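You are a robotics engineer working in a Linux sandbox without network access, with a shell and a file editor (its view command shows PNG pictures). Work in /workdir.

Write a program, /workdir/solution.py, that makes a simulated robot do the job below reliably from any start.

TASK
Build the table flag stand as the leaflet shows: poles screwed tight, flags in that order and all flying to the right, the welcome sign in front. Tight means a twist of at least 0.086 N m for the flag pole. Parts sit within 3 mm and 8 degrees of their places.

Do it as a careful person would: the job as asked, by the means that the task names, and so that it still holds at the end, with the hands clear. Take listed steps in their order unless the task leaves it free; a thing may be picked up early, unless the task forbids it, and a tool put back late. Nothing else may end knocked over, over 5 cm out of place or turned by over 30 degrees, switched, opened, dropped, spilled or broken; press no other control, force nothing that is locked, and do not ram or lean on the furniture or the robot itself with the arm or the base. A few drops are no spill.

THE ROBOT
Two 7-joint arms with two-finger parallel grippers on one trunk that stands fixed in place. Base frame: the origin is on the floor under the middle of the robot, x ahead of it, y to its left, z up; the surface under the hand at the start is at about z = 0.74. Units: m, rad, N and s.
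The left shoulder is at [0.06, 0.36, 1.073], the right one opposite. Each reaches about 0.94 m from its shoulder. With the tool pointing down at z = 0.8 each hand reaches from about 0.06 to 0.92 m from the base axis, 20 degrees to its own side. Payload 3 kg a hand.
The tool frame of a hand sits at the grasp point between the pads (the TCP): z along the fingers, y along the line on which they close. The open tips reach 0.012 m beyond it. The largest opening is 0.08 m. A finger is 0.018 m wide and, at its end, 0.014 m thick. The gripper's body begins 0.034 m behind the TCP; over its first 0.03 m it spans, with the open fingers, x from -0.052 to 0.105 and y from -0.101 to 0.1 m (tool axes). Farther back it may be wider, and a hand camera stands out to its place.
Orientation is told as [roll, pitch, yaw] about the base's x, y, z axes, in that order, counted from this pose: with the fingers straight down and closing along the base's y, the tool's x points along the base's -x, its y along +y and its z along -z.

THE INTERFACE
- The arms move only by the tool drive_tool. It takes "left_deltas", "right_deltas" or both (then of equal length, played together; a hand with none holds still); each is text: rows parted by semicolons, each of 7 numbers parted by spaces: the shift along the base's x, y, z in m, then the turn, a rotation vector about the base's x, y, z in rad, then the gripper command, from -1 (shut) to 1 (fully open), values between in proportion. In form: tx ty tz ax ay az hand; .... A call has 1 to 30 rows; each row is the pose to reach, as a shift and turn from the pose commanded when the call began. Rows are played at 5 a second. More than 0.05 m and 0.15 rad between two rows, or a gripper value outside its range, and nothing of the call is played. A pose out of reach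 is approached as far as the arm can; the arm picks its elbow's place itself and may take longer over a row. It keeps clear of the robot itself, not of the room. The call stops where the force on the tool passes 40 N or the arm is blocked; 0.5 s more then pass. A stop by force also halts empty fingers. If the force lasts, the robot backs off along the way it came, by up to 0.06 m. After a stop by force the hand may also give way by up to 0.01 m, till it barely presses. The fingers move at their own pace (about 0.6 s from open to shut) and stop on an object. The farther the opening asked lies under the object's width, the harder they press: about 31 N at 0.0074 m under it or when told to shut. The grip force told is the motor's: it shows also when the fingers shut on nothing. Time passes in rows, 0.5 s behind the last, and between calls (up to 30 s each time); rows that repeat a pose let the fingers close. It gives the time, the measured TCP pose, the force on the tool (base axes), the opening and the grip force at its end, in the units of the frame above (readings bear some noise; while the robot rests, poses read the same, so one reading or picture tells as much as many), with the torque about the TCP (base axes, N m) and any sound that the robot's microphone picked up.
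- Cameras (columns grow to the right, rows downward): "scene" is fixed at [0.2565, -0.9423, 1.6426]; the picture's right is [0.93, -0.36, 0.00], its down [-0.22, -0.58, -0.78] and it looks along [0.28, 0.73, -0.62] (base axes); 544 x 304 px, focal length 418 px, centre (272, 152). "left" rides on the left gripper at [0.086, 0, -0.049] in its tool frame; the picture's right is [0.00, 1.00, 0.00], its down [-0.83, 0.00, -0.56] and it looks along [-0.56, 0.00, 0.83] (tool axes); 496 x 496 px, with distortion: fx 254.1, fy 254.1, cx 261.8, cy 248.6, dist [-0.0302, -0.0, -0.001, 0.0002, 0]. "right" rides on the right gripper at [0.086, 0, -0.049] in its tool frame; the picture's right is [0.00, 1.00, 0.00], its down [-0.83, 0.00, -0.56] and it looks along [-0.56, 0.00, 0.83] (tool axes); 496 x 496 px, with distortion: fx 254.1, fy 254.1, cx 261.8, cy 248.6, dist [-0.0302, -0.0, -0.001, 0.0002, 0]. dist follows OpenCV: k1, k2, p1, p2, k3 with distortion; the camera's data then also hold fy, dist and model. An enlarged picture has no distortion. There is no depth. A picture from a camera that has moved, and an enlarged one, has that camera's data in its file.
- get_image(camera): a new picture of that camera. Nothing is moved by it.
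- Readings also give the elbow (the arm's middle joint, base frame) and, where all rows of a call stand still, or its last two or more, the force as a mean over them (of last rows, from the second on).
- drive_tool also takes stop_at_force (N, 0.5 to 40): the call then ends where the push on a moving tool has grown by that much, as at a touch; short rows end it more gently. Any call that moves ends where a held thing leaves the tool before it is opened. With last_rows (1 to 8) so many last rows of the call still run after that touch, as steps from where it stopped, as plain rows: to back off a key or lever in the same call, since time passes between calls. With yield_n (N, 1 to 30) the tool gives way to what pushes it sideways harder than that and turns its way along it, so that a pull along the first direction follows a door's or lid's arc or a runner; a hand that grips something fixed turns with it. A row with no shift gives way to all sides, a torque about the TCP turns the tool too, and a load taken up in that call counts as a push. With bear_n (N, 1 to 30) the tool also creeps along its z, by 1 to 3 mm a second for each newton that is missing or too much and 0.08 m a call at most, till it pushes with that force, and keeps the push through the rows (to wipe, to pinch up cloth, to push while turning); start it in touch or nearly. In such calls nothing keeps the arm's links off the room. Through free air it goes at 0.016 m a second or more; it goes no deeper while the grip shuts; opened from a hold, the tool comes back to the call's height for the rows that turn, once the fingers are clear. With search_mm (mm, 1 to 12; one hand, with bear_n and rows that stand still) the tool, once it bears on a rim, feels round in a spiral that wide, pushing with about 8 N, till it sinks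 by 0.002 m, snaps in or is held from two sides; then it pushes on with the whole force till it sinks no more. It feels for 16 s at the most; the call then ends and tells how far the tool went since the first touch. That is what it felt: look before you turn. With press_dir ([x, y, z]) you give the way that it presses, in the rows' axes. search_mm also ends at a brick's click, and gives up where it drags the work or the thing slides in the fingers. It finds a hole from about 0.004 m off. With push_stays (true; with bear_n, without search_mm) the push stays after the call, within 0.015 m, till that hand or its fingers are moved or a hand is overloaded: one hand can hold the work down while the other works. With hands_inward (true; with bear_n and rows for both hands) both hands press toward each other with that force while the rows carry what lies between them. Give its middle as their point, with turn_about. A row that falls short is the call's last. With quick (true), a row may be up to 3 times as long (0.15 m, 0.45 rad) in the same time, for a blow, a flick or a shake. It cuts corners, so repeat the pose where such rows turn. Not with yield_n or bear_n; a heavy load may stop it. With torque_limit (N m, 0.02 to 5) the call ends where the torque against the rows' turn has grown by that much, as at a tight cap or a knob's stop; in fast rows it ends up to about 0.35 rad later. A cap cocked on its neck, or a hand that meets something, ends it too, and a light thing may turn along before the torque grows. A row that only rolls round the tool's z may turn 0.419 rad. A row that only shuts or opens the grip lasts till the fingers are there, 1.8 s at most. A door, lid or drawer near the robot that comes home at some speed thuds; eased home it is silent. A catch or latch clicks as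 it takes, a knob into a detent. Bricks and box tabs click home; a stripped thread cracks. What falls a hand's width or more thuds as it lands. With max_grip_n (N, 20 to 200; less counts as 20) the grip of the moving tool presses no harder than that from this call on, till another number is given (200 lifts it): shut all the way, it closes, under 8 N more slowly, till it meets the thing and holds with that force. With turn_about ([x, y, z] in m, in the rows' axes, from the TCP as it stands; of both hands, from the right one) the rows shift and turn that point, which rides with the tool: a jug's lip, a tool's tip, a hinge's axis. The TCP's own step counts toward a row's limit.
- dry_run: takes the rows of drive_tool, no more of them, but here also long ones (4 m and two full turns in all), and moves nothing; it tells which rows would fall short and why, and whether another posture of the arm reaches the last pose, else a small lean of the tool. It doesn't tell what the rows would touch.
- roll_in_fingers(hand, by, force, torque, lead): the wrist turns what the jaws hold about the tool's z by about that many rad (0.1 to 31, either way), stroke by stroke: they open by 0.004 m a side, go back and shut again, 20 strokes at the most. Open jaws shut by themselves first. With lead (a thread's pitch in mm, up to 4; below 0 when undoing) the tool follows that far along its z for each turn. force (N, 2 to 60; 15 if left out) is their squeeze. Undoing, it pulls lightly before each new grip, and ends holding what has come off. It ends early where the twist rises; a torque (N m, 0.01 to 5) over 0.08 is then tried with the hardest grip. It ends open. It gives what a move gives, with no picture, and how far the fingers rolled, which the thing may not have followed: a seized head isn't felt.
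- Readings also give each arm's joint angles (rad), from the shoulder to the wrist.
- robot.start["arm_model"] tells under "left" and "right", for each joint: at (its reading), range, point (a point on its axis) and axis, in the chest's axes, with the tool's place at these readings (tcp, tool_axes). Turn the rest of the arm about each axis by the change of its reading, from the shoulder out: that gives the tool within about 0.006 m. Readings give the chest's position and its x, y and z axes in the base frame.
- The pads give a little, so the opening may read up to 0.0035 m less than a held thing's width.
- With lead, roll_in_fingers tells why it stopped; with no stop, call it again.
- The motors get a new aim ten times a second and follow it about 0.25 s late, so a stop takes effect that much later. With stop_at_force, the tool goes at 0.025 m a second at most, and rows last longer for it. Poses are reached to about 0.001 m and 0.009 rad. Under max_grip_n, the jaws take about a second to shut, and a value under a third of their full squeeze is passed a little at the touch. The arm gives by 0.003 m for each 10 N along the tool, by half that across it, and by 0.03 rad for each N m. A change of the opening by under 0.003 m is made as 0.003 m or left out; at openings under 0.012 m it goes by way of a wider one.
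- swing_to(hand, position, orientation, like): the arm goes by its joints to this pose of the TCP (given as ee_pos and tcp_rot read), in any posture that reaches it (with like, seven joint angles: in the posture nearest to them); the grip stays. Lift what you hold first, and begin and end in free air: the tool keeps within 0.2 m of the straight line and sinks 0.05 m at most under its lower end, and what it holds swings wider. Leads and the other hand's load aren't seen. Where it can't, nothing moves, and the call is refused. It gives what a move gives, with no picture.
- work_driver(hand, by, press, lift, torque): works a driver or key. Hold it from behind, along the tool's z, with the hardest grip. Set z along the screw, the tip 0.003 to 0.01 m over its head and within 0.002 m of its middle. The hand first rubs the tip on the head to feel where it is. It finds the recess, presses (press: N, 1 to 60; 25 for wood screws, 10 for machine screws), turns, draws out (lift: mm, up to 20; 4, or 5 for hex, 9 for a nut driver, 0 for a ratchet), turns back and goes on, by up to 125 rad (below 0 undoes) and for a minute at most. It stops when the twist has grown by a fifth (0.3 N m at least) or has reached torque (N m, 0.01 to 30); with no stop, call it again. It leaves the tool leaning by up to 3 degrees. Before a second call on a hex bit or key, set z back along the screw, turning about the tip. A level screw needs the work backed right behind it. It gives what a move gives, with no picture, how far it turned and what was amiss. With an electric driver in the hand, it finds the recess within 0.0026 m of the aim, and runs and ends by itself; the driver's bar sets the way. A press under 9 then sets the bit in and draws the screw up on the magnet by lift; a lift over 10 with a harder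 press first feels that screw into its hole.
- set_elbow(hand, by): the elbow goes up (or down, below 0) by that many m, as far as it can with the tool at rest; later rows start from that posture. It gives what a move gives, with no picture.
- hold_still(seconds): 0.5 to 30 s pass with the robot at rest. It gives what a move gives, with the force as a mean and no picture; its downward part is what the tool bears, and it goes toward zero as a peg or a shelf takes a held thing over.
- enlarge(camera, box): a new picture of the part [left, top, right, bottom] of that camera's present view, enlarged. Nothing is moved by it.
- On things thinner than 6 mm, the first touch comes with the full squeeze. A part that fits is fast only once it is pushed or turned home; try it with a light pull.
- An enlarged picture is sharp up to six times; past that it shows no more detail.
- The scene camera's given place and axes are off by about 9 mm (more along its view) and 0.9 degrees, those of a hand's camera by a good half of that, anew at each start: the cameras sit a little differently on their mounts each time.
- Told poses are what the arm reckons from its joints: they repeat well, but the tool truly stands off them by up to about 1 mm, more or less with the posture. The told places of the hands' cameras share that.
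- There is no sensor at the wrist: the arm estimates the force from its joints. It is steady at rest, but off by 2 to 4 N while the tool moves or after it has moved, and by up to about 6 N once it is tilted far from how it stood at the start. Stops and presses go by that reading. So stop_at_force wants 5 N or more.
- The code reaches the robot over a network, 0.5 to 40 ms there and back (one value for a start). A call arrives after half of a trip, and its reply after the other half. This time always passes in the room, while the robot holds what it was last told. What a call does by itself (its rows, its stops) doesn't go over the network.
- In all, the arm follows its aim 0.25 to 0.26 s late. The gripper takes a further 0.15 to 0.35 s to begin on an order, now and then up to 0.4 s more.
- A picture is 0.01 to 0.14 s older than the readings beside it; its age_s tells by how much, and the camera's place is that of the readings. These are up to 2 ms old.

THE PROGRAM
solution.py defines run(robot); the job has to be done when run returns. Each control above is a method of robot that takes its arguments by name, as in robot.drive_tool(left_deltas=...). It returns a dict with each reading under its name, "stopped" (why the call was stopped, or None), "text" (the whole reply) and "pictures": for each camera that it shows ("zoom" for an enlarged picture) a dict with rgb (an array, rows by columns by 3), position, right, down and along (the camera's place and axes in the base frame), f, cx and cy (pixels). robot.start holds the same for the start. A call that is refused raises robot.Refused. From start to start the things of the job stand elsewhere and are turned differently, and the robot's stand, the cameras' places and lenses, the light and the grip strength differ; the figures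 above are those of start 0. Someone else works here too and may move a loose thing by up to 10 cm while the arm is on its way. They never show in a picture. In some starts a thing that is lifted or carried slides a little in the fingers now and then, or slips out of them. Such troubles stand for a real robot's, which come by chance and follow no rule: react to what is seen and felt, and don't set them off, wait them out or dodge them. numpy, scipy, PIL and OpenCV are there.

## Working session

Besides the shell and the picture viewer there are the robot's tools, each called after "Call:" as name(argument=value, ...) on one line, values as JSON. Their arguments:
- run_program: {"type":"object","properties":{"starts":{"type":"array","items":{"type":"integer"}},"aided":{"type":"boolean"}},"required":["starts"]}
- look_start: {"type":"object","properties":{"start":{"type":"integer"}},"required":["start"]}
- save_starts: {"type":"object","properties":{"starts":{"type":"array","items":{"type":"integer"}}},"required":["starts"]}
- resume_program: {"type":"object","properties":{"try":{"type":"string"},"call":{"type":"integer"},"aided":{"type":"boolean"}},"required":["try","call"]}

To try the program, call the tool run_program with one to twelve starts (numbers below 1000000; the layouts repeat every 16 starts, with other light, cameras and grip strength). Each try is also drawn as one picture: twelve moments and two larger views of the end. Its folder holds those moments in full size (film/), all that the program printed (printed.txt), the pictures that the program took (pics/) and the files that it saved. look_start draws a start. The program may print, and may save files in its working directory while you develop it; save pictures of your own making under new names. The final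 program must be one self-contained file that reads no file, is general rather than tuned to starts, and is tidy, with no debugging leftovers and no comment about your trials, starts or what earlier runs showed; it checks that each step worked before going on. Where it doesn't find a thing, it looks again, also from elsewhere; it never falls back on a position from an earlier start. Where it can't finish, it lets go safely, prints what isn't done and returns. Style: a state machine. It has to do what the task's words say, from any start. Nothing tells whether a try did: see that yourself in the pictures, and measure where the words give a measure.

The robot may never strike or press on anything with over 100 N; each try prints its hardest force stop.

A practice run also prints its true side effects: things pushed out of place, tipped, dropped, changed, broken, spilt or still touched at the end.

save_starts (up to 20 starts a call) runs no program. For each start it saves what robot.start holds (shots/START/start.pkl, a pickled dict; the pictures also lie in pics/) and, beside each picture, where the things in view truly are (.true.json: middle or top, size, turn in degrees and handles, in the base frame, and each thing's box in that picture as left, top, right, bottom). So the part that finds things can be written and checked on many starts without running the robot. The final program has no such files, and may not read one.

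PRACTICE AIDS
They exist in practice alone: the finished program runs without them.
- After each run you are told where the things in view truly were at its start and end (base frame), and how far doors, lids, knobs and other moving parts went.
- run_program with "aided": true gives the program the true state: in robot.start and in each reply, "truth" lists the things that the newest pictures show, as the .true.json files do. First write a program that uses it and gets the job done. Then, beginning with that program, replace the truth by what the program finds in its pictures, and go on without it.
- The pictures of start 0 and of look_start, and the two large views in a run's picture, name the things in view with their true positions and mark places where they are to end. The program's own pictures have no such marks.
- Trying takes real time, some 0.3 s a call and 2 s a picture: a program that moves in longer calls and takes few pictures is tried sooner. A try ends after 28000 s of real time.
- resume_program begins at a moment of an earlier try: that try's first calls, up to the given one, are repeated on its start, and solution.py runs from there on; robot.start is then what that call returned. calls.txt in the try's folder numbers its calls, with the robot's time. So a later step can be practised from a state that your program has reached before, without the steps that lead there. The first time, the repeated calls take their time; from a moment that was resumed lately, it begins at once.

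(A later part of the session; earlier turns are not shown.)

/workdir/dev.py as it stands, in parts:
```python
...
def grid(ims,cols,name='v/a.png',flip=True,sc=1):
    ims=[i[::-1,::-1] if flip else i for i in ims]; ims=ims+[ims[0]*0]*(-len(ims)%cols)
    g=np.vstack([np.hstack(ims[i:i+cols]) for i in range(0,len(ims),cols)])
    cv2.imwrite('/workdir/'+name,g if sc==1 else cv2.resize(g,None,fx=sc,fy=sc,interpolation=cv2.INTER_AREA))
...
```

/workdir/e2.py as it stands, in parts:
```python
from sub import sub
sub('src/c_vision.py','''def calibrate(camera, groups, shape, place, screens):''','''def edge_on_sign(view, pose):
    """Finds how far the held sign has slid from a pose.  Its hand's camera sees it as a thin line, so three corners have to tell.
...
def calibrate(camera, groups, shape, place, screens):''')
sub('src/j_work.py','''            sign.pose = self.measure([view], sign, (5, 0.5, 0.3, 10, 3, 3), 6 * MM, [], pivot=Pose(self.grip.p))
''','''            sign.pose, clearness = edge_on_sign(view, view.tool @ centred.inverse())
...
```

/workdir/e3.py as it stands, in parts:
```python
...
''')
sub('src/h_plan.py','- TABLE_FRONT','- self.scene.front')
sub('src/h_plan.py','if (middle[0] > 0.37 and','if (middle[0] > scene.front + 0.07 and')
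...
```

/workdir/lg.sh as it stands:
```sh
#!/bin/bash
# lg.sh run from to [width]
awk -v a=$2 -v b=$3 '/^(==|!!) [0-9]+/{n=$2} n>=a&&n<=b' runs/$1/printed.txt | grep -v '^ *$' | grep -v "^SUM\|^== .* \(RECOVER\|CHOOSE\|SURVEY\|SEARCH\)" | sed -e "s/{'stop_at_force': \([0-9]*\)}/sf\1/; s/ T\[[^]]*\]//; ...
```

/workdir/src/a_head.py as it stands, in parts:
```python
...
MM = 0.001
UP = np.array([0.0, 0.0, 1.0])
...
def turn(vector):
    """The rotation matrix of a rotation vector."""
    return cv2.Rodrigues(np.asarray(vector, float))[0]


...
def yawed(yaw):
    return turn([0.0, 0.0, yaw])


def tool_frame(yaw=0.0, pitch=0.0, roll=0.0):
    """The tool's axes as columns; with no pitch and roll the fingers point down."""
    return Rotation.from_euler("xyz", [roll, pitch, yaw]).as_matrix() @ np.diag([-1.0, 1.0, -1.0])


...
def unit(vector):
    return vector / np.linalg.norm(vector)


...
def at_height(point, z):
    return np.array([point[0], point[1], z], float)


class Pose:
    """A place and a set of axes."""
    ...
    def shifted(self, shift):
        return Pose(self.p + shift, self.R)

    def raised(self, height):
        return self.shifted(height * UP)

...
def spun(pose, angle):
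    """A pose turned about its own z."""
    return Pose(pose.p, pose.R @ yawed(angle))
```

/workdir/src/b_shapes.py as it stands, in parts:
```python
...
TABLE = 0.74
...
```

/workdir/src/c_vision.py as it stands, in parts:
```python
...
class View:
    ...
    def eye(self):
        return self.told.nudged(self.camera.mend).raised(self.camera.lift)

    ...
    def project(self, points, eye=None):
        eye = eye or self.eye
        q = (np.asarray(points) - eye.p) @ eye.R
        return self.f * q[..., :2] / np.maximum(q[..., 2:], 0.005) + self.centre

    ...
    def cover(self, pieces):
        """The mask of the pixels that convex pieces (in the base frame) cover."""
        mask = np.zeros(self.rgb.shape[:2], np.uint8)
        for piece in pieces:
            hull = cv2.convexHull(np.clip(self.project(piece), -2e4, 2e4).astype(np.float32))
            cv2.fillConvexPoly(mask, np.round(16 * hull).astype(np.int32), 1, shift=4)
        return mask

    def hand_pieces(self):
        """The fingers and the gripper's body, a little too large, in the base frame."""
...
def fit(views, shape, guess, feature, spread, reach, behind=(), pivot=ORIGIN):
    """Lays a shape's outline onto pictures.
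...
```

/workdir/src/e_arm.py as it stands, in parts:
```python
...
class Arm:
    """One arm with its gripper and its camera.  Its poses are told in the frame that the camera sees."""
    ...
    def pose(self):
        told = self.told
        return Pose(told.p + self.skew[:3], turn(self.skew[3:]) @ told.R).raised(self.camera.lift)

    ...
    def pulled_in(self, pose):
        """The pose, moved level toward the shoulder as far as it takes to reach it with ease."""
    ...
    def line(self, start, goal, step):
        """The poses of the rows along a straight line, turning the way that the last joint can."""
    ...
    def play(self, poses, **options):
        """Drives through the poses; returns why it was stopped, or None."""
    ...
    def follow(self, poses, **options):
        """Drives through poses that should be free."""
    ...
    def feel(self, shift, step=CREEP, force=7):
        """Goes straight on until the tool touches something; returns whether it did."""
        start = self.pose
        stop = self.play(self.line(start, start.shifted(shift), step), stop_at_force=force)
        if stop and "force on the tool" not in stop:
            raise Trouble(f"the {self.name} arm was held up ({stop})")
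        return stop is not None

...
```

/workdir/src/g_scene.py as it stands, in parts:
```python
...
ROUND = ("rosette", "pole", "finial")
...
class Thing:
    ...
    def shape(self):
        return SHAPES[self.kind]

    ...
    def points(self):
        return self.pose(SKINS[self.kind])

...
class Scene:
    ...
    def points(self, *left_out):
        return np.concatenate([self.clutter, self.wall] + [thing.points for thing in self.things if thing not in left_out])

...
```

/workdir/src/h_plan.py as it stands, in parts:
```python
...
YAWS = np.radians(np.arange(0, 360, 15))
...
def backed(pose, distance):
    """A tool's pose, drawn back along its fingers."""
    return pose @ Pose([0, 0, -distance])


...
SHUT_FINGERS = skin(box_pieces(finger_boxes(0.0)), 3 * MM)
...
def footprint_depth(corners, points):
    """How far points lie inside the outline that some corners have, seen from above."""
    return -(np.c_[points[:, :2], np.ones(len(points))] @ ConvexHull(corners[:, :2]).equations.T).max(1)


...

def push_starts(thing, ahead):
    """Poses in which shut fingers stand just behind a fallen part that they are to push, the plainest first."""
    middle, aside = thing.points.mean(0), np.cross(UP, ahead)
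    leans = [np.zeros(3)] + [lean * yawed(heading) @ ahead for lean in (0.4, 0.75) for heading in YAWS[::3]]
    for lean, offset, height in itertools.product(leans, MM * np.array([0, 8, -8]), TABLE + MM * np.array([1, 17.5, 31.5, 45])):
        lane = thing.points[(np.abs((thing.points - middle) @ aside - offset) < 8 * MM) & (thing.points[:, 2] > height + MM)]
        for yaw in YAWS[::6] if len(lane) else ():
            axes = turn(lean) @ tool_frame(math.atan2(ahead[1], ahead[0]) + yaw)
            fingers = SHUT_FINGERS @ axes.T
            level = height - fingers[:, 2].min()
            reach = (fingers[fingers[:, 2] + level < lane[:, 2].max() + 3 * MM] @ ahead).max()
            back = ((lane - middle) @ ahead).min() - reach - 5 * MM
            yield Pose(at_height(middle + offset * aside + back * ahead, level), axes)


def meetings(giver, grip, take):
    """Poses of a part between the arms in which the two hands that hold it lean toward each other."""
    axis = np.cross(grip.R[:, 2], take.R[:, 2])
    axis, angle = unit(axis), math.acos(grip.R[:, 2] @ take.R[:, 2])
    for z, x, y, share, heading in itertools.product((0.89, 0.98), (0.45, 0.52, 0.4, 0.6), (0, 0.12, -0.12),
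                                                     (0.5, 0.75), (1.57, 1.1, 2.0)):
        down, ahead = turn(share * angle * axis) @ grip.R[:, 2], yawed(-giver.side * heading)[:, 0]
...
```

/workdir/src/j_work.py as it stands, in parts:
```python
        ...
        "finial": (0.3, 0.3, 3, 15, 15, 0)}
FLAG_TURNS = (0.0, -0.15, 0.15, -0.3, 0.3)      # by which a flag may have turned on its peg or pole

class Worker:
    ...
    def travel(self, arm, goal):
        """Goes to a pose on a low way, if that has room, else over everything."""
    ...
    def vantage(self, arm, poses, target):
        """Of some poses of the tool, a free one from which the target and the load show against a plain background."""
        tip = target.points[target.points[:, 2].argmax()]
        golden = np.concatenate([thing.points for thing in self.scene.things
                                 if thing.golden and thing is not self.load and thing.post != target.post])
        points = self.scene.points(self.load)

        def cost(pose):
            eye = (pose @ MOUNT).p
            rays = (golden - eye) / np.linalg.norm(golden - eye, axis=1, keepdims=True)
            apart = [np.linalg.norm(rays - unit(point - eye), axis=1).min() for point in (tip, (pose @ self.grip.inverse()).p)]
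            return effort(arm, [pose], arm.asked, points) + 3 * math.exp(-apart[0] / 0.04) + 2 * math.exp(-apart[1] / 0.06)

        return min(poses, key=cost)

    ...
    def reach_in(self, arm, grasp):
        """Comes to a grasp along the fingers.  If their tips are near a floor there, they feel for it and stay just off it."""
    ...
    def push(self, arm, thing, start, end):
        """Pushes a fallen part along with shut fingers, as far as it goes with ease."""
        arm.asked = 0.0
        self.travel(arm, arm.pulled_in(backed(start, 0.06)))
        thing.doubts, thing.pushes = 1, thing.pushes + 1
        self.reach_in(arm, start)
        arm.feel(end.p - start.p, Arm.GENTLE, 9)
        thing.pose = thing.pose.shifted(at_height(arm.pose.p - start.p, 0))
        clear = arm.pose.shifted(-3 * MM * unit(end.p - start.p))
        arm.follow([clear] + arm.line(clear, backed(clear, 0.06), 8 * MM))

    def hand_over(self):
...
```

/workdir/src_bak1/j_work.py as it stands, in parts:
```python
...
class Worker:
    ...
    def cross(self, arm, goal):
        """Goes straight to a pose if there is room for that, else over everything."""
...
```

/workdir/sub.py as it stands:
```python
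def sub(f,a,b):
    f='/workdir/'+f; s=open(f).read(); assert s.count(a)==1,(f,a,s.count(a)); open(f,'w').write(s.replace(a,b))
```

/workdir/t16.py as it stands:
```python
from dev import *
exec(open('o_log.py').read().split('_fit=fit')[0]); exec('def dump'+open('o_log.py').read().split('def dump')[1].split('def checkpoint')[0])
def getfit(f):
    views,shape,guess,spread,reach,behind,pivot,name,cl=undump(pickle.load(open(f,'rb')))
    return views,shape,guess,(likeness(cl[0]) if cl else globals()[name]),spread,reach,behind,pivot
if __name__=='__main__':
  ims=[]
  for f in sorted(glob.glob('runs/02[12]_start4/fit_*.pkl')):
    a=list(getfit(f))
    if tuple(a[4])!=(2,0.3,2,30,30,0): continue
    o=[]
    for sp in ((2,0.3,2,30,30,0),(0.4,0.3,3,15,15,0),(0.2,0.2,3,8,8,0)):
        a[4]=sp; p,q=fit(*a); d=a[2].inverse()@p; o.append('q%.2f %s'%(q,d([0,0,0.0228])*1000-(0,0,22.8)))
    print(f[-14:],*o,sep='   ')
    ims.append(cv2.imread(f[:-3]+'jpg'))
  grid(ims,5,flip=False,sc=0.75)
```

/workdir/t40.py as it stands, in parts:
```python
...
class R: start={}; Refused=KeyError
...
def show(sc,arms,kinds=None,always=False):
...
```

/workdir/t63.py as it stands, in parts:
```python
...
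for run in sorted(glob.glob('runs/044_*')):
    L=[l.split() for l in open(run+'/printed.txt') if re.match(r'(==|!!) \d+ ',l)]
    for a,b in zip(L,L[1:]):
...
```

```bash
cd /workdir; cat > e4.py <<'E'
from sub import sub
sub('src/h_plan.py','''def push_starts(thing, ahead):
    """Poses in which shut fingers stand just behind a fallen part that they are to push, the plainest first."""
    middle, aside = thing.points.mean(0), np.cross(UP, ahead)
    leans = [np.zeros(3)] + [lean * yawed(heading) @ ahead for lean in (0.4, 0.75) for heading in YAWS[::3]]
    for lean, offset, height in itertools.product(leans, MM * np.array([0, 8, -8]), TABLE + MM * np.array([1, 17.5, 31.5, 45])):
        lane = thing.points[(np.abs((thing.points - middle) @ aside - offset) < 8 * MM) & (thing.points[:, 2] > height + MM)]
        for yaw in YAWS[::6] if len(lane) else ():
            axes = turn(lean) @ tool_frame(math.atan2(ahead[1], ahead[0]) + yaw)
            fingers = SHUT_FINGERS @ axes.T
            level = height - fingers[:, 2].min()
            reach = (fingers[fingers[:, 2] + level < lane[:, 2].max() + 3 * MM] @ ahead).max()
            back = ((lane - middle) @ ahead).min() - reach - 5 * MM
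            yield Pose(at_height(middle + offset * aside + back * ahead, level), axes)
''','''def push_starts(thing, ahead):
    """Poses in which shut fingers can begin to push a fallen part along, the plainest first.

    They stand just behind it, or just over the middle of a plate that lies flat, to drag it by its face.
    """
    middle, aside = thing.points.mean(0), np.cross(UP, ahead)
    leans = [np.zeros(3)] + [lean * yawed(heading) @ ahead for lean in (0.4, 0.75) for heading in YAWS[::3]]
    for lean, yaw in itertools.product(leans, YAWS[::6]):
        axes = turn(lean) @ tool_frame(math.atan2(ahead[1], ahead[0]) + yaw)
        fingers = SHUT_FINGERS @ axes.T
        for offset, height in itertools.product(MM * np.array([0, 8, -8]), TABLE + MM * np.array([1, 17.5, 31.5, 45])):
            lane = thing.points[(np.abs((thing.points - middle) @ aside - offset) < 8 * MM) & (thing.points[:, 2] > height + MM)]
            if len(lane):
                level = height - fingers[:, 2].min()
                reach = (fingers[fingers[:, 2] + level < lane[:, 2].max() + 3 * MM] @ ahead).max()
                back = ((lane - middle) @ ahead).min() - reach - 5 * MM
                yield Pose(at_height(middle + offset * aside + back * ahead, level), axes)
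        if thing.kind not in ROUND and abs(thing.pose.R[2, 1]) > 0.95:
            tips = fingers[fingers[:, 2] < fingers[:, 2].min() + MM].mean(0)
            yield Pose(thing.pose(thing.shape[-1].mean(0)) + 4 * MM * UP - tips, axes)
''')
sub('src/j_work.py','''        """Pushes a fallen part along with shut fingers, as far as it goes with ease."""
        arm.asked = 0.0
        self.travel(arm, arm.pulled_in(backed(start, 0.06)))
        thing.doubts, thing.pushes = 1, thing.pushes + 1
        self.reach_in(arm, start)
        arm.feel(end.p - start.p, Arm.GENTLE, 9)
        thing.pose = thing.pose.shifted(at_height(arm.pose.p - start.p, 0))
        clear = arm.pose.shifted(-3 * MM * unit(end.p - start.p))
        arm.follow([clear] + arm.line(clear, backed(clear, 0.06), 8 * MM))
''','''        """Pushes or drags a fallen part along with shut fingers, as far as it goes with ease."""
        arm.asked, way = 0.0, end.p - start.p
        self.travel(arm, arm.pulled_in(backed(start, 0.06)))
        thing.doubts, thing.pushes = 1, thing.pushes + 1
        self.reach_in(arm, start)
        if footprint_depth(thing.corners, start([[0, 0, 12 * MM]]))[0] > 10 * MM:
            arm.feel(-8 * MM * UP)
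            arm.play([arm.pose] * 3 + arm.line(arm.pose, arm.pose.shifted(way), Arm.GENTLE), bear_n=6)
            clear = arm.pose.raised(4 * MM)
        else:
            arm.feel(way, Arm.GENTLE, 9)
            clear = arm.pose.shifted(-3 * MM * unit(way))
        thing.pose = thing.pose.shifted(at_height(arm.pose.p - start.p, 0))
        arm.follow([clear] + arm.line(clear, backed(clear, 0.06), 8 * MM))
''')
E
python e4.py; cat > t74.py <<'E'
from t54 import *
j=job('runs/046_start63/job_551.pkl'); j.scene.front=0.3; show(j.scene,j.arms)
E
python t74.py; ./lg.sh 046_start58 700 1040 190 | grep -v "q0.[789]\|q1.0" | head -90
```

```text
flag yellow [ 0.7  -0.2   0.74] lean 90 cost inf 0.0s | push 4.0 6.3s right [ 695.37 -204.48  763.37] [-12.58  63.77   0.  ] tilt 23
== 708 FIT t1653 w3297
  fit_713_329 q0.00 d[0. 0. 0.] r[0. 0. 0.]
!! 713 FIT: a pole is not where it was expected ['thread_on', 'line_up', 'sight_post', 'measure']
   text: ["right joints allow a turn about the tool's z of: [3.316, -2.618]"] [[-0.335, -0.773, -0.007, 2.632, -0.005, 1.281, -0.339], [0.405, -0.25, 0.007, 2.513, 0.003, 0.869, -1.093]]
== 743 FIT t1694 w3373
  fit_748_330 q0.00 d[0. 0. 0.] r[0. 0. 0.]
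  fit_748_331 q0.50 d[-0.11  0.13  0.  ] r[ 6.  5. -0.]
  fit_748_332 q0.00 d[0. 0. 0.] r[0. 0. 0.]
!! 748 FIT: the finial has shifted in the fingers ['thread_on', 'line_up', 'check_load', 'fit_load']
   text: ["right joints allow a turn about the tool's z of: [3.316, -4.014]"] [[-0.328, -0.77, -0.014, 2.63, -0.009, 1.283, -0.337], [0.559, -0.419, 0.002, 2.676, 0.005, 0.866, -0.428]]
== 778 PUT_DOWN t1736 w3442
  #784 drive r n11 sf8 p[678.3, -2.5, 771.6] F[0.3, 0.4, 1.0] op15.1 g32  
  #785 drive r n5 sf8 p[678.4, -2.2, 766.8] F[0.2, -0.8, 0.5] op15.1 g32  
== 788 TAKE t1757 w3473 finial 1 left 0.3 [-0.   0.  22.8] tilt 0  
  #796 drive l n7 sf9 p[681.6, -0.5, 762.4] F[0.1, 0.7, 1.0] op31.9 g0  
== 799 FIT t1778 w3498
  #810 drive l n8 sf7 p[424.1, -177.4, 979.0] F[0.0, 1.4, 0.6] op15.0 g32  
  #811 drive l n10 {'bear_n': 20} p[424.5, -178.8, 973.4] F[-2.3, 4.5, 19.2] op15.1 g32  
== 814 CHECK t1801 w3547
check finial 1 0.2 0.0
== 817 TAKE t1804 w3555 finial 0 right 1.8 [ 0.   0.  22.8] tilt 0  
  #825 drive r n8 sf9 p[590.7, -2.5, 767.4] F[0.0, -1.0, -0.7] op32.2 g0  
== 829 FIT t1824 w3589
  #837 drive r n8 sf7 p[442.1, -278.6, 986.0] F[-0.2, -3.1, -0.8] op14.9 g32  
  #838 drive r n10 {'bear_n': 20} p[443.0, -278.0, 979.9] F[-2.8, -1.5, 19.7] op14.9 g32  
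== 841 CHECK t1844 w3641
check finial 0 0.0 0.0
== 844 TAKE t1847 w3649 sign None right 0.7 [ 0.  0. 39.] tilt 0  
  #850 drive r n5 sf9 p[646.6, -250.2, 788.2] F[1.1, -0.8, 1.5] op13.9 g0  
== 856 PUT_DOWN t1865 w3679
  #859 drive r n11 sf8 p[591.1, -3.3, 788.4] F[-0.2, -2.0, -0.4] op1.8 g32  
  #860 drive r n6 sf8 p[591.6, -3.0, 785.7] F[-0.7, -2.5, 5.2] op1.8 g32  
  #861 drive r n4 sf11 p[591.8, -2.9, 785.6] F[-2.8, -3.8, 10.9] op1.8 g32  
== 867 TAKE t1885 w3721 sign 4 left 2.4 [ 0.  0. 35.] tilt 0  
  #875 drive l n6 sf9 p[594.3, -2.6, 774.3] F[0.7, 0.7, 1.7] op14.2 g0  
== 877 FIT t1905 w3751
  #878 drive l n12  p[594.3, -2.3, 945.0] F[0.7, 0.0, 0.1] op0.0 g25 stop7 held thing left the tool;  {'heard': 'thud'}
!! 878 FIT: the part has slipped out of the left hand ['slot_in', 'travel', 'swing_over', 'play', 'call']
   text: ["left joints allow a turn about the tool's z of: [5.061, -1.745]", 'heard: thud', 'stop7 held thing left the tool; the commanded pose is now the measured one'] [[0.595, 0.428, 0.00
  locate 921 sign [0.64 0.01 0.74] None
  fit_935_347 q0.51 d[-0.21  2.78  2.15] r[144.  -7. -10.]
  fit_935_348 q0.50 d[1.54 0.01 0.23] r[70.  1.  3.]
  locate 935 sign [ 0.92 -0.01  0.74] None
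  fit_947_349 q0.46 d[-1.53 -1.39 -1.16] r[136.   1. -36.]
  fit_947_350 q0.50 d[ 1.21  0.38 -0.01] r[114.   0.  -1.]
  locate 947 sign [ 0.92 -0.11  0.74] None
   B sign  None [0.592, -0.003, 0.757] -165 lean 0 doubts 1
!! 947 CHOOSE: no sign can be brought to its post []
   text: [] [[-0.33, -0.771, -0.012, 2.63, -0.009, 1.281, -0.339], [0.12, 0.723, 0.028, 0.876, -0.019, 1.546, -1.803]]
  locate 987 sign [ 0.59 -0.    0.74] (array([0.61, 0.  , 0.74]), 0)
== 987 TAKE t2057 w4006 sign 4 right 2.1 [ 0.  0. 35.] tilt 0  
  #992 drive r n6 sf9 p[611.4, 2.6, 779.7] F[0.5, -3.4, 0.6] op14.4 g0  
== 994 FIT t2072 w4020
  #1006 drive r n6 sf8 p[478.9, -118.4, 797.6] F[0.8, -1.6, -1.0] op2.2 g31  
  #1009 drive r n22 sf15 p[462.1, -121.3, 812.1] F[2.5, -1.6, -3.7] op14.2 g0  
  #1010 drive r n5 sf15 p[462.1, -121.4, 812.2] F[2.1, -1.6, -4.0] op14.2 g0  
== 1011 CHECK t2102 w4077
  fit_1012_353 q0.67 d[ 0.09 -0.06 -0.01] r[-0. -0. -0.]
check sign 4 -2.7 0.1
== 1012 REVISIT t2102 w4078
== 1015 CHECK t2110 w4087
check flag 3 0.3 0.3
== 1018 REVISIT t2113 w4092
== 1019 CHECK t2116 w4095
check flag 2 0.1 -1.0
== 1022 REVISIT t2119 w4101
== 1027 CHECK t2130 w4113
check flag 1 -0.6 0.3
== 1030 REVISIT t2134 w4118
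== 1035 CHECK t2143 w4129
check flag 0 -0.0 0.5
== 1038 FINISH t2146 w4134
The flag stand is built.
```

```bash
cd /workdir; cat > t75.py <<'E'
from t40 import *
ims=[]
fs=[]
for r in sorted(glob.glob('runs/04[56]_start*')):
    L=open(r+'/printed.txt').read().split('\n')
    for i,l in enumerate(L):
        if l.startswith('!!') and ('shifted' in l or 'not where' in l) and 'sign' not in l:
            k=i-1
            while k>0 and not L[k].startswith('  fit_') and not L[k].startswith('=='): k-=1
            if L[k].startswith('  fit_'): fs.append((r,L[k].split()[0],L[k].split()[1],l[:70]))
for r,n,q,l in fs:
    views,shape,guess,feat,spread,reach,behind,pivot=getfit(r+'/'+n+'.pkl'); v=views[-1]
    im=v.rgb[...,::-1].copy(); m=v.cover(v.hand_pieces()+list(behind)); 
    for c in cv2.findContours(m,cv2.RETR_LIST,cv2.CHAIN_APPROX_NONE)[0]: cv2.drawContours(im,[c],0,(255,255,0),1)
    for c in cv2.findContours(v.cover([guess(x) for x in shape]),cv2.RETR_LIST,cv2.CHAIN_APPROX_NONE)[0]: cv2.drawContours(im,[c],0,(255,0,255),1)
    im=cv2.resize(im[::-1,::-1],(300,300),interpolation=cv2.INTER_AREA); cv2.putText(im,r[-2:]+' '+n[4:]+' '+q,(3,16),0,0.55,(0,255,255),2); ims.append(im); print(r,n,q,l)
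grid(ims,6,flip=False)
E
python t75.py
```

```text
runs/045_start32 fit_608_137 q0.30 !! 608 SWING: a flag is not where it was expected ['swing', 'sight', '
runs/045_start33 fit_681_168 q0.00 !! 681 TAKE: a finial is not where it was expected ['take', 'grasp', '
runs/045_start42 fit_152_15 q0.00 !! 152 TAKE: a rosette is not where it was expected ['take', 'grasp', 
runs/045_start47 fit_521_89 q0.00 !! 521 TAKE: the finial has shifted in the fingers ['take', 'check_loa
runs/046_start52 fit_597_105 q0.00 !! 597 TAKE: the finial has shifted in the fingers ['take', 'check_loa
runs/046_start54 fit_174_20 q0.00 !! 174 TAKE: a finial is not where it was expected ['take', 'grasp', '
runs/046_start56 fit_608_225 q0.00 !! 608 TAKE: a finial is not where it was expected ['take', 'grasp', '
runs/046_start58 fit_109_5 q0.00 !! 109 TAKE: a rosette is not where it was expected ['take', 'grasp', 
runs/046_start58 fit_713_329 q0.00 !! 713 FIT: a pole is not where it was expected ['thread_on', 'line_up
runs/046_start58 fit_748_332 q0.00 !! 748 FIT: the finial has shifted in the fingers ['thread_on', 'line_
runs/046_start60 fit_433_101 q0.37 !! 433 SWING: a flag is not where it was expected ['swing', 'sight', '
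runs/046_start61 fit_188_24 q0.00 !! 188 TAKE: a finial is not where it was expected ['take', 'grasp', '
runs/046_start64 fit_492_213 q0.27 !! 492 SWING: a flag is not where it was expected ['swing', 'sight', '
```

View /workdir/v/a.png

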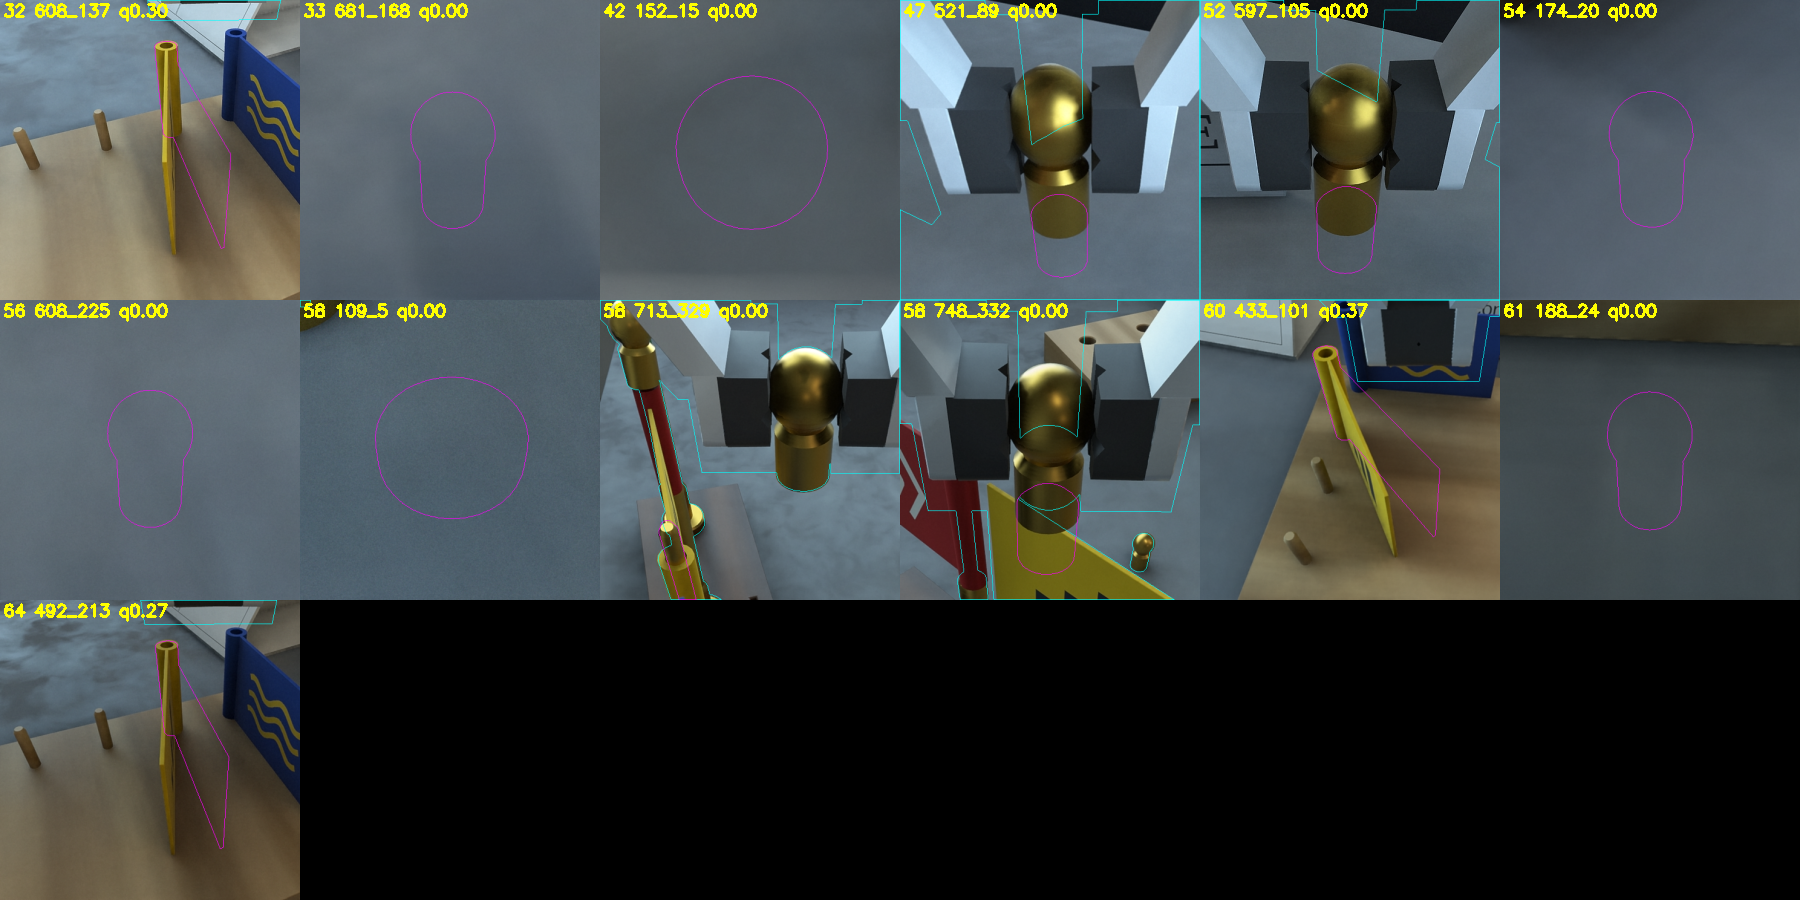

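```bash
cd /workdir; cat > t76.py <<'E'
from t40 import *
for f in ('045_start47/fit_521_89','046_start52/fit_597_105'):
    views,shape,guess,feat,spread,reach,behind,pivot=getfit('runs/'+f+'.pkl'); v=views[-1]
    for p in behind:
        d=(p-v.eye.p)@v.eye.R[:,2]; c=v.cover([p]).mean()
        if c>0.02: print(f,p.mean(0),d.min(),d.max(),c)
ims=[]
for r,ns in (('045_start32',range(133,138)),('046_start60',range(97,102)),('046_start64',range(209,214))):
    for n in ns:
        f=glob.glob('runs/%s/fit_*_%d.jpg'%(r,n))[0]; ims.append(cv2.resize(cv2.imread(f),(340,340),interpolation=cv2.INTER_AREA))
grid(ims,5,flip=False)
E
python t76.py; grep -B8 "^!! 433" runs/046_start60/printed.txt | cut -c1-150
```

```text
045_start47/fit_521_89 [0.57 0.   0.94] -0.15650927489444544 -0.09582813206620971 0.33213693418314255
045_start47/fit_521_89 [0.57 0.   0.92] -0.14725345879842533 -0.09442364328254527 0.511917924037461
045_start47/fit_521_89 [ 0.57 -0.04  0.92] -0.14302454143385182 -0.07304834446960937 0.05933760405827263
045_start47/fit_521_89 [ 0.44 -0.09  0.78] 0.07798141429359039 0.09396856942129733 0.05313475546305931
046_start52/fit_597_105 [0.52 0.07 0.92] -0.14101742205251078 -0.06946200946393133 0.7083197840790842
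046_start52/fit_597_105 [0.38 0.   0.78] 0.08758312015713063 0.1035692123921822 0.05776047086368366
  fit_428_96 q0.99 d[ 0.01  1.36 -0.11] r[-1. -1. 15.]
  #430 drive r n5 {'stop_at_force': 9} p[795.9, -131.4, 814.6] F[-1.6, -0.9, -1.6] T[0.14, -0.11, -0.01] op0.0 g19  
  #431 drive r n15 {'stop_at_force': 14} p[723.7, -108.8, 814.8] F[-0.7, -2.7, -1.6] T[0.36, 0.0, -0.03] op0.0 g19  
  fit_433_97 q0.48 d[ 0.84  4.8  -0.01] r[ 1.  0. -9.]
  fit_433_98 q0.37 d[-0.13  0.52 -0.01] r[ 1.  0. 24.]
  fit_433_99 q0.39 d[-0.05  0.52  0.  ] r[ 1. -0.  0.]
  fit_433_100 q0.27 d[-0.21  0.49 -0.01] r[ 1.  0. 60.]
  fit_433_101 q0.37 d[0.08 0.47 0.01] r[  0.  -0. -80.]
!! 433 SWING: a flag is not where it was expected ['swing', 'sight', 'measure']
```

View /workdir/v/a.png

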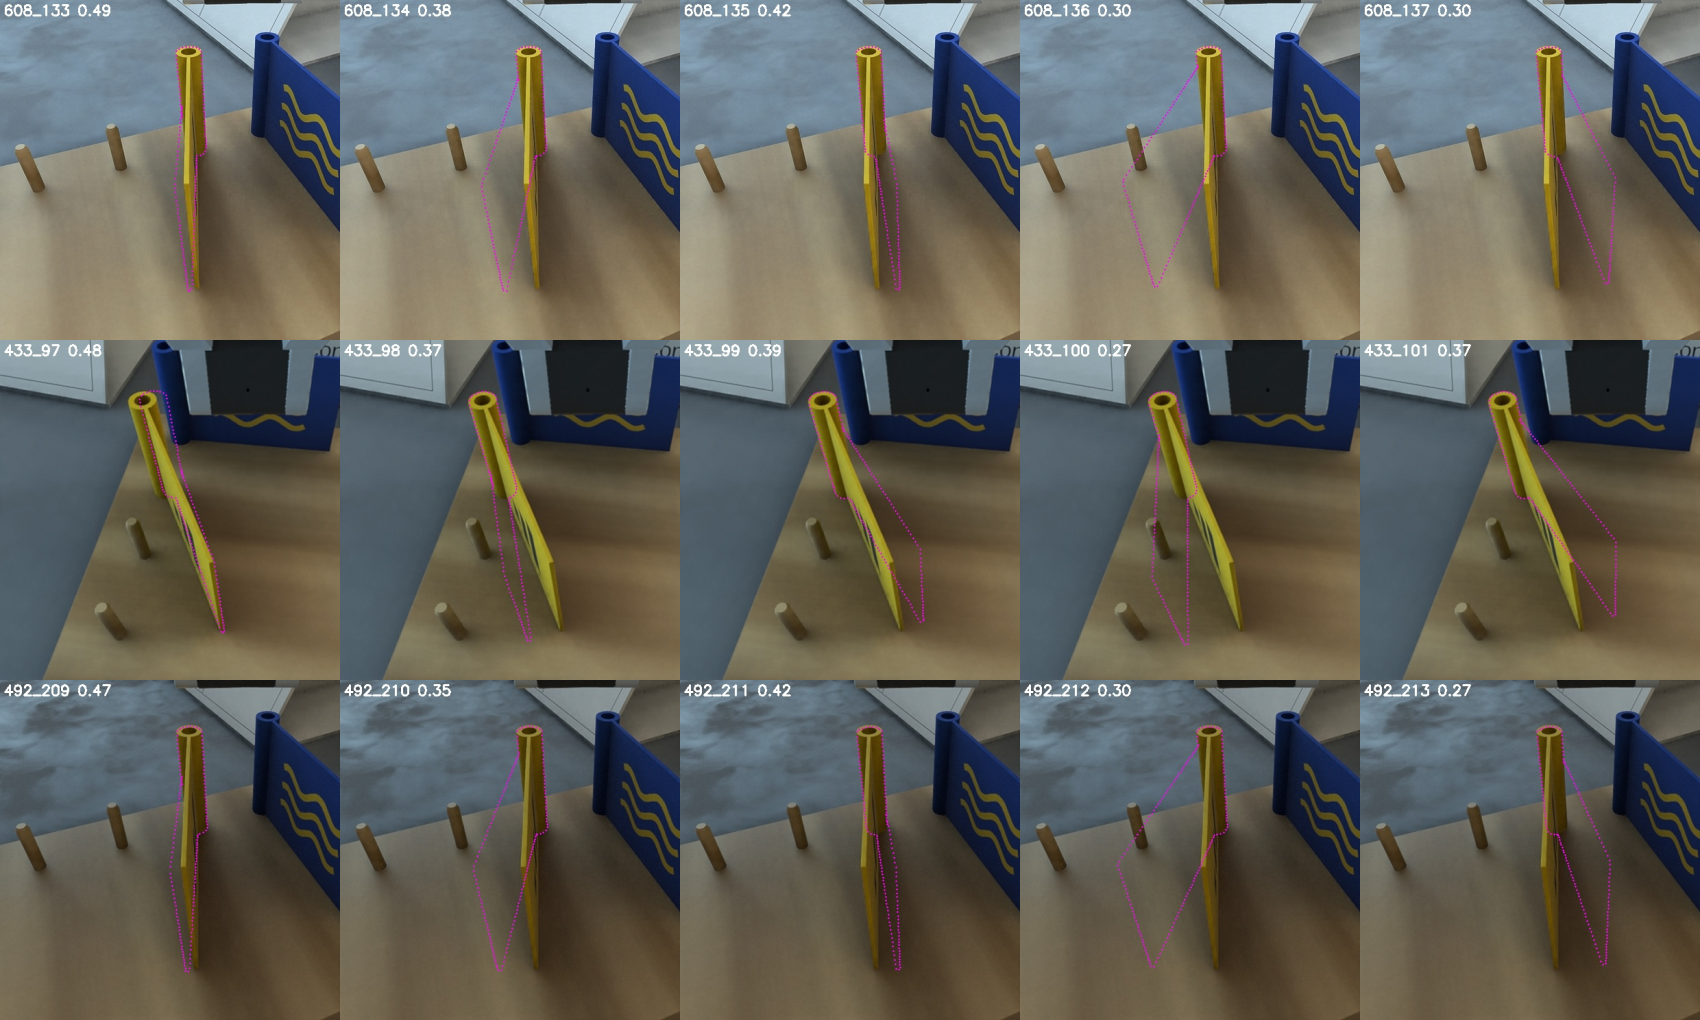

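```bash
cd /workdir; cat > e5.py <<'E'
from sub import sub
sub('src/c_vision.py','''        mask = np.zeros(self.rgb.shape[:2], np.uint8)
        for piece in pieces:
            hull = cv2.convexHull(np.clip(self.project(piece), -2e4, 2e4).astype(np.float32))
            cv2.fillConvexPoly(mask, np.round(16 * hull).astype(np.int32), 1, shift=4)
        return mask
''','''        mask, eye = np.zeros(self.rgb.shape[:2], np.uint8), self.eye
        for piece in pieces:
            depth = (piece - eye.p) @ eye.R[:, 2] - 5 * MM
            ahead, shares = piece[depth > 0, None], depth[depth > 0, None] / (depth[depth > 0, None] - depth[depth <= 0])
            if len(ahead):      # what lies behind the camera is cut off
                corners = np.concatenate([ahead, ahead + shares[..., None] * (piece[depth <= 0] - ahead)], 1).reshape(-1, 3)
                hull = cv2.convexHull(np.clip(self.project(corners, eye), -2e4, 2e4).astype(np.float32))
                cv2.fillConvexPoly(mask, np.round(16 * hull).astype(np.int32), 1, shift=4)
        return mask
''')
sub('src/j_work.py','''FLAG_TURNS = (0.0, -0.15, 0.15, -0.3, 0.3)      # by''','''FLAG_TURNS = sorted(np.arange(-6, 7) * 0.05, key=abs)       # by''')
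sub('src/j_work.py','''        golden = np.concatenate([thing.points for thing in self.scene.things
                                 if thing.golden and thing is not self.load and thing.post != target.post])
''','''        golden = np.concatenate([thing.points for thing in self.scene.things if thing.golden and thing is not self.load])
        golden = golden[np.linalg.norm(golden[:, :2] - target.pose.p[:2], axis=1) > 20 * MM]
''')
E
python e5.py; cat > t77.py <<'E'
from t40 import *
for f in ('045_start47/fit_521_87','046_start52/fit_597_103'):
    a=getfit('runs/'+f+'.pkl'); t0=time.time(); print(fit(*a)[1],time.time()-t0)
for f in ('045_start32/fit_608_133','046_start60/fit_433_97','046_start64/fit_492_209'):
    a=list(getfit('runs/'+f+'.pkl')); g=a[2]; t0=time.time(); o=[]
    for t in FLAG_TURNS: a[2]=spun(g,t); o.append(fit(*a)[1])
    print(np.round(o,2),time.time()-t0)
E
python t77.py; ./lg.sh 046_start67 600 615 190 | grep -v "q0.[789]\|q1.0" | head -20;  ./lg.sh 046_start50 385 410 190 | head -30; ./lg.sh 046_start58 600 625 190 | grep -v "q0.[0-5]"|  head -20
```

```text
1.0 0.0459592342376709
1.0 0.030275821685791016
[0.49 0.42 0.91 0.41 0.46 0.38 0.42 0.36 0.37 0.31 0.33 0.3  0.3 ] 0.6638102531433105
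[0.48 0.48 0.98 0.4  0.41 0.37 0.39 0.3  0.41 0.29 0.41 0.27 0.37] 0.5667698383331299
[0.47 0.42 0.87 0.38 0.47 0.35 0.42 0.33 0.34 0.32 0.3  0.3  0.27] 0.5561826229095459
!! 612 PUT_DOWN: a sign is not where it was expected ['put_down', 'sight', 'measure']
   text: ["right joints allow a turn about the tool's z of: [3.665, -4.538]"] [[-0.456, -0.702, -0.021, 2.587, -0.01, 1.257, -0.466], [0.586, 0.379, 0.323, 2.358, 1.417, -0.04, -1.611]]
== 393 CHECK t1095 w2057
  fit_396_84 q0.24 d[ 0.66 -1.05 -0.6 ] r[ -4.  11. -15.]
  fit_396_85 q0.97 d[ 0.66 -0.59  0.48] r[ 2. 18. 13.]
check flag 3 0.5 -7.9
== 396 MEND t1098 w2066
  fit_402_86 q0.89 d[-0.66  0.21  3.46] r[-1.  1.  2.]
  fit_402_87 q0.32 d[-0.18  0.18  2.49] r[ -1.   1. 115.]
  fit_402_88 q0.33 d[-0.19  0.24  2.65] r[  -0.    1. -126.]
  fit_402_89 q0.29 d[-0.23  0.16  1.99] r[-1.  1. 18.]
  fit_402_90 q0.30 d[-0.11  0.24  2.12] r[-0.  1. -9.]
  #404 drive l n5 sf9 p[567.3, -148.3, 955.9] F[0.2, -0.4, -0.6] op24.3 g0  
  #408 drive l n1 sf8 p[574.3, -149.7, 955.7] F[-1.3, 0.3, 5.2] op0.4 g26  
  #409 drive l n1 sf11 p[574.5, -149.8, 955.6] F[-2.3, 1.5, 9.9] op0.4 g26  
== 606 CHECK t1487 w2909
  fit_609_271 q0.99 d[ 0.31  1.66 -0.28] r[10.  9. 27.]
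check flag 1 -0.3 -15.7
== 609 MEND t1490 w2919
  fit_615_272 q0.80 d[ 0.36 -0.2   1.97] r[-0.  0. -3.]
  #617 drive r n5 sf9 p[428.2, -130.6, 958.6] F[0.1, -2.6, 1.0] op23.9 g0  
  #620 drive r n1 sf8 p[414.6, -131.5, 958.7] F[2.5, -3.3, 3.0] op0.4 g32  
  #621 drive r n1 sf11 p[414.7, -131.3, 958.5] F[1.6, -4.3, 8.0] op0.4 g32  
== 624 CHECK t1513 w2975
  fit_627_277 q0.99 d[0.43 0.61 0.03] r[-7. 23. -0.]
check flag 1 0.0 -0.0
```

```bash
cd /workdir; ./lg.sh 046_start67 590 660 220 | grep -v "fit_" | head -24; for r in runs/04[56]_start*; do awk '/^== .* TAKE .* sign None/{f=1} f&&/PUT_DOWN/{g=1} g{print FILENAME, $0; n++} n>5{exit}' $r/printed.txt | grep -v fit_ | sed -e "s/runs.//; s/.printed.txt//; s/{'stop_at_force': \([0-9]*\)}/sf\1/; s/ T\[[^]]*\]//" | cut -c1-130; done; grep -h "TAKE .* sign None" runs/04[56]_*/printed.txt
```

```text
== 599 PUT_DOWN t1529 w3049
  #604 drive r n11 sf8 p[439.5, -0.1, 784.0] F[-1.4, -0.5, 2.2] op2.4 g29  
  #605 drive r n7 sf8 p[439.8, -0.4, 779.2] F[-1.8, -0.9, 4.2] op2.4 g29  
  #606 drive r n2 sf11 p[439.6, -0.2, 779.1] F[-1.5, -1.2, 9.8] op2.4 g29  
!! 612 PUT_DOWN: a sign is not where it was expected ['put_down', 'sight', 'measure']
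   text: ["right joints allow a turn about the tool's z of: [3.665, -4.538]"] [[-0.456, -0.702, -0.021, 2.587, -0.01, 1.257, -0.466], [0.586, 0.379, 0.323, 2.358, 1.417, -0.04, -1.611]]
  locate 655 sign [0.43 0.01 0.74] (array([0.44, 0.  , 0.74]), 88)
   B sign  None [0.419, 0.01, 0.742] -120 lean 88 
== 655 PICK_UP t1612 w3235 sign None left 3.1 [ 0.  10.5 18. ] tilt 2 w36 
  #661 drive l n5 sf9 p[424.0, 9.2, 757.7] F[0.2, 1.7, 2.3] op45.9 g0  
  #662 drive l n9 sf7 p[424.5, 9.5, 752.7] F[-0.2, 1.8, 0.3] op45.9 g0 stop9 force on the tool changed  
045_start32 == 342 PUT_DOWN t562 w866
045_start32   #346 drive r n10 sf8 p[349.2, 0.0, 784.3] F[1.1, 0.2, -0.5] op2.0 g33  
045_start32   #347 drive r n6 sf8 p[349.2, 0.0, 779.3] F[1.3, -0.3, -0.5] op2.0 g33  
045_start32 == 352 CHOOSE t581 w886
045_start32 == 352 TAKE t581 w888 pole 3 left 0.3 [  0.   0. 169.] tilt 0  
045_start35 == 585 PUT_DOWN t1406 w1962
045_start35   #590 drive r n11 sf8 p[440.6, 0.6, 783.9] F[-1.6, 1.1, -0.4] op2.4 g28  
045_start35   #591 drive r n5 sf8 p[440.4, 0.4, 779.3] F[-0.3, 1.5, 0.0] op2.4 g28  
045_start35 == 596 CHOOSE t1428 w1990
045_start35 == 596 TAKE t1428 w1990 sign 4 left 1.5 [ 0.  0. 35.] tilt 0  
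045_start35   #604 drive l n6 sf9 p[439.0, 0.5, 776.4] F[-0.4, -0.3, 1.7] op13.9 g0  
045_start37 == 704 PUT_DOWN t1601 w2162
045_start37   #709 drive r n11 sf8 p[410.2, -33.3, 785.8] F[-2.9, -0.6, 0.7] op2.2 g25  
045_start37   #710 drive r n6 sf8 p[409.7, -33.4, 781.0] F[-2.4, -0.2, 1.7] op2.2 g25  
045_start37 == 715 CHOOSE t1624 w2188
045_start37 == 715 TAKE t1624 w2189 sign 4 right 2.1 [ 0.  0. 35.] tilt 0  
045_start37   #719 drive r n6 sf9 p[412.0, -32.0, 777.6] F[-0.6, 0.5, 2.6] op13.7 g0  
045_start45 == 633 PUT_DOWN t1495 w1878
045_start45   #638 drive r n11 sf8 p[439.8, 0.4, 783.4] F[0.4, 1.2, -0.5] op2.3 g22  
045_start45   #639 drive r n5 sf8 p[439.9, 0.5, 779.2] F[-0.3, 1.3, 0.2] op2.3 g23  
045_start45 !! 644 PUT_DOWN: a sign is not where it was expected ['put_down', 'sight', 'measure']
045_start45    text: ["right joints allow a turn about the tool's z of: [3.665, -3.491]"] [[-0.67, -0.541, -0.005, 2.477, 0.0, 1.2
045_start45 == 644 RECOVER t1518 w1904
045_start47 == 609 PUT_DOWN t1473 w1998
045_start47   #614 drive r n16 sf8 p[430.0, -18.0, 783.2] F[-2.0, 0.3, 1.7] op2.4 g24  
045_start47   #615 drive r n5 sf8 p[430.1, -17.9, 778.8] F[-1.5, 1.1, 1.3] op2.4 g24  
045_start47 == 620 CHOOSE t1497 w2030
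045_start47 == 620 TAKE t1497 w2031 sign 4 right 1.4 [-0.  0. 35.] tilt 0  
045_start47   #624 drive r n6 sf9 p[440.6, -0.1, 775.2] F[-1.7, -0.2, 1.0] op13.8 g0  
046_start52 == 229 PUT_DOWN t398 w563
046_start52   #232 drive r n11 sf8 p[380.7, -89.7, 783.6] F[-1.3, 0.4, 0.6] op2.1 g38  
046_start52   #233 drive r n7 sf8 p[380.2, -89.6, 778.6] F[-1.1, 1.4, 2.3] op2.1 g38  
046_start52   #234 drive r n2 sf11 p[380.5, -89.4, 778.6] F[-2.1, 0.0, 8.3] op2.1 g38  
046_start52 == 240 CHOOSE t419 w593
046_start52 == 240 TAKE t419 w595 pole 3 left 0.4 [  0.   0. 169.] tilt 0  
046_start54 == 652 PUT_DOWN t1558 w2983
046_start54   #657 drive r n20 sf8 p[420.2, -35.2, 783.7] F[-0.2, 1.2, 0.3] op2.2 g34  
046_start54   #658 drive r n7 sf8 p[420.2, -35.3, 778.2] F[-1.4, 0.5, 3.7] op2.2 g34  
046_start54   #659 drive r n2 sf11 p[420.2, -35.3, 778.2] F[-2.0, 0.0, 6.9] op2.2 g34  
046_start54 == 665 CHOOSE t1586 w3034
046_start54 == 665 TAKE t1586 w3035 sign 4 left 1.4 [-0.  0. 35.] tilt 0  
046_start56 == 736 PUT_DOWN t1770 w3567
046_start56   #741 drive r n21 sf8 p[420.7, -35.0, 783.2] F[-2.4, -2.6, 0.5] op2.3 g41  
046_start56   #742 drive r n6 sf8 p[420.4, -35.2, 779.1] F[-1.9, -2.4, 5.2] op2.3 g40  
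046_start56   #743 drive r n2 sf11 p[420.4, -35.2, 779.0] F[-1.9, -2.5, 10.6] op2.3 g41  
046_start56 == 749 CHOOSE t1797 w3634
046_start56 == 749 TAKE t1797 w3634 sign 4 left 1.5 [-0.  0. 35.] tilt 0  
046_start58 == 856 PUT_DOWN t1865 w3679
046_start58   #859 drive r n11 sf8 p[591.1, -3.3, 788.4] F[-0.2, -2.0, -0.4] op1.8 g32  
046_start58   #860 drive r n6 sf8 p[591.6, -3.0, 785.7] F[-0.7, -2.5, 5.2] op1.8 g32  
046_start58   #861 drive r n4 sf11 p[591.8, -2.9, 785.6] F[-2.8, -3.8, 10.9] op1.8 g32  
046_start58 == 867 CHOOSE t1885 w3721
046_start58 == 867 TAKE t1885 w3721 sign 4 left 2.4 [ 0.  0. 35.] tilt 0  
046_start59 == 611 PUT_DOWN t1493 w2921
046_start59   #616 drive r n10 sf8 p[409.9, -0.6, 783.9] F[-2.0, -1.7, -2.8] op2.0 g44  
046_start59   #617 drive r n7 sf8 p[410.0, -0.7, 778.8] F[-0.8, -0.2, 1.8] op2.0 g44  
046_start59   #618 drive r n2 sf11 p[410.0, -0.7, 778.8] F[-1.5, -0.3, 4.8] op2.0 g44  
046_start59 == 624 CHOOSE t1518 w2988
046_start59 == 624 TAKE t1518 w2988 sign 4 left 1.4 [ 0.  0. 35.] tilt 0  
046_start61 == 696 PUT_DOWN t1620 w3000
046_start61   #701 drive r n21 sf8 p[439.7, -41.4, 783.4] F[0.9, 0.9, 3.3] op2.2 g29  
046_start61   #702 drive r n7 sf8 p[439.5, -41.4, 778.7] F[-0.1, 0.8, 9.6] op2.2 g29  
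046_start61   #703 drive r n2 sf11 p[439.8, -41.3, 778.7] F[-0.8, 0.5, 11.5] op2.2 g29  
046_start61 == 709 CHOOSE t1647 w3049
046_start61 == 709 TAKE t1647 w3049 sign 4 left 1.3 [-0.  0. 35.] tilt 0  
046_start64 == 235 PUT_DOWN t416 w630
046_start64   #239 drive r n11 sf8 p[440.5, 180.3, 783.6] F[-1.2, 0.6, -0.3] op2.1 g26  
046_start64   #240 drive r n7 sf8 p[440.7, 180.2, 778.5] F[-0.7, -1.4, 2.5] op2.1 g27  
046_start64   #241 drive r n2 sf11 p[440.5, 180.2, 778.5] F[0.5, -0.7, 3.8] op2.1 g27  
046_start64 == 247 CHOOSE t439 w676
046_start64 == 247 TAKE t439 w678 pole 3 left 0.3 [  0.   0. 169.] tilt 0  
046_start67 == 599 PUT_DOWN t1529 w3049
046_start67   #604 drive r n11 sf8 p[439.5, -0.1, 784.0] F[-1.4, -0.5, 2.2] op2.4 g29  
046_start67   #605 drive r n7 sf8 p[439.8, -0.4, 779.2] F[-1.8, -0.9, 4.2] op2.4 g29  
046_start67   #606 drive r n2 sf11 p[439.6, -0.2, 779.1] F[-1.5, -1.2, 9.8] op2.4 g29  
046_start67 !! 612 PUT_DOWN: a sign is not where it was expected ['put_down', 'sight', 'measure']
046_start67    text: ["right joints allow a turn about the tool's z of: [3.665, -4.538]"] [[-0.456, -0.702, -0.021, 2.587, -0.01, 
== 332 TAKE t541 w849 sign None right 2.0 [ 0.  0. 39.] tilt 0  
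== 575 TAKE t1386 w1947 sign None right 2.0 [ 0.  0. 39.] tilt 25  
== 694 TAKE t1581 w2145 sign None right 1.4 [ 0.  0. 39.] tilt 25  
== 623 TAKE t1476 w1864 sign None right 1.5 [ 0.  0. 39.] tilt 15  
== 601 TAKE t1458 w1984 sign None right 1.8 [20.  0. 39.] tilt 25  
== 221 TAKE t382 w545 sign None right 2.0 [ 0.  0. 39.] tilt 0  
== 642 TAKE t1539 w2953 sign None right 2.0 [40.  0. 39.] tilt 25  
== 726 TAKE t1752 w3538 sign None right 2.0 [40.  0. 39.] tilt 25  
== 844 TAKE t1847 w3649 sign None right 0.7 [ 0.  0. 39.] tilt 0  
== 600 TAKE t1472 w2888 sign None right 1.4 [ 0.  0. 39.] tilt 25  
== 682 TAKE t1596 w2963 sign None right 1.6 [40.  0. 39.] tilt 0  
== 225 TAKE t395 w602 sign None right 2.0 [ 0.  0. 39.] tilt 0  
== 589 TAKE t1511 w3025 sign None right 2.0 [ 0.  0. 39.] tilt 25  
```

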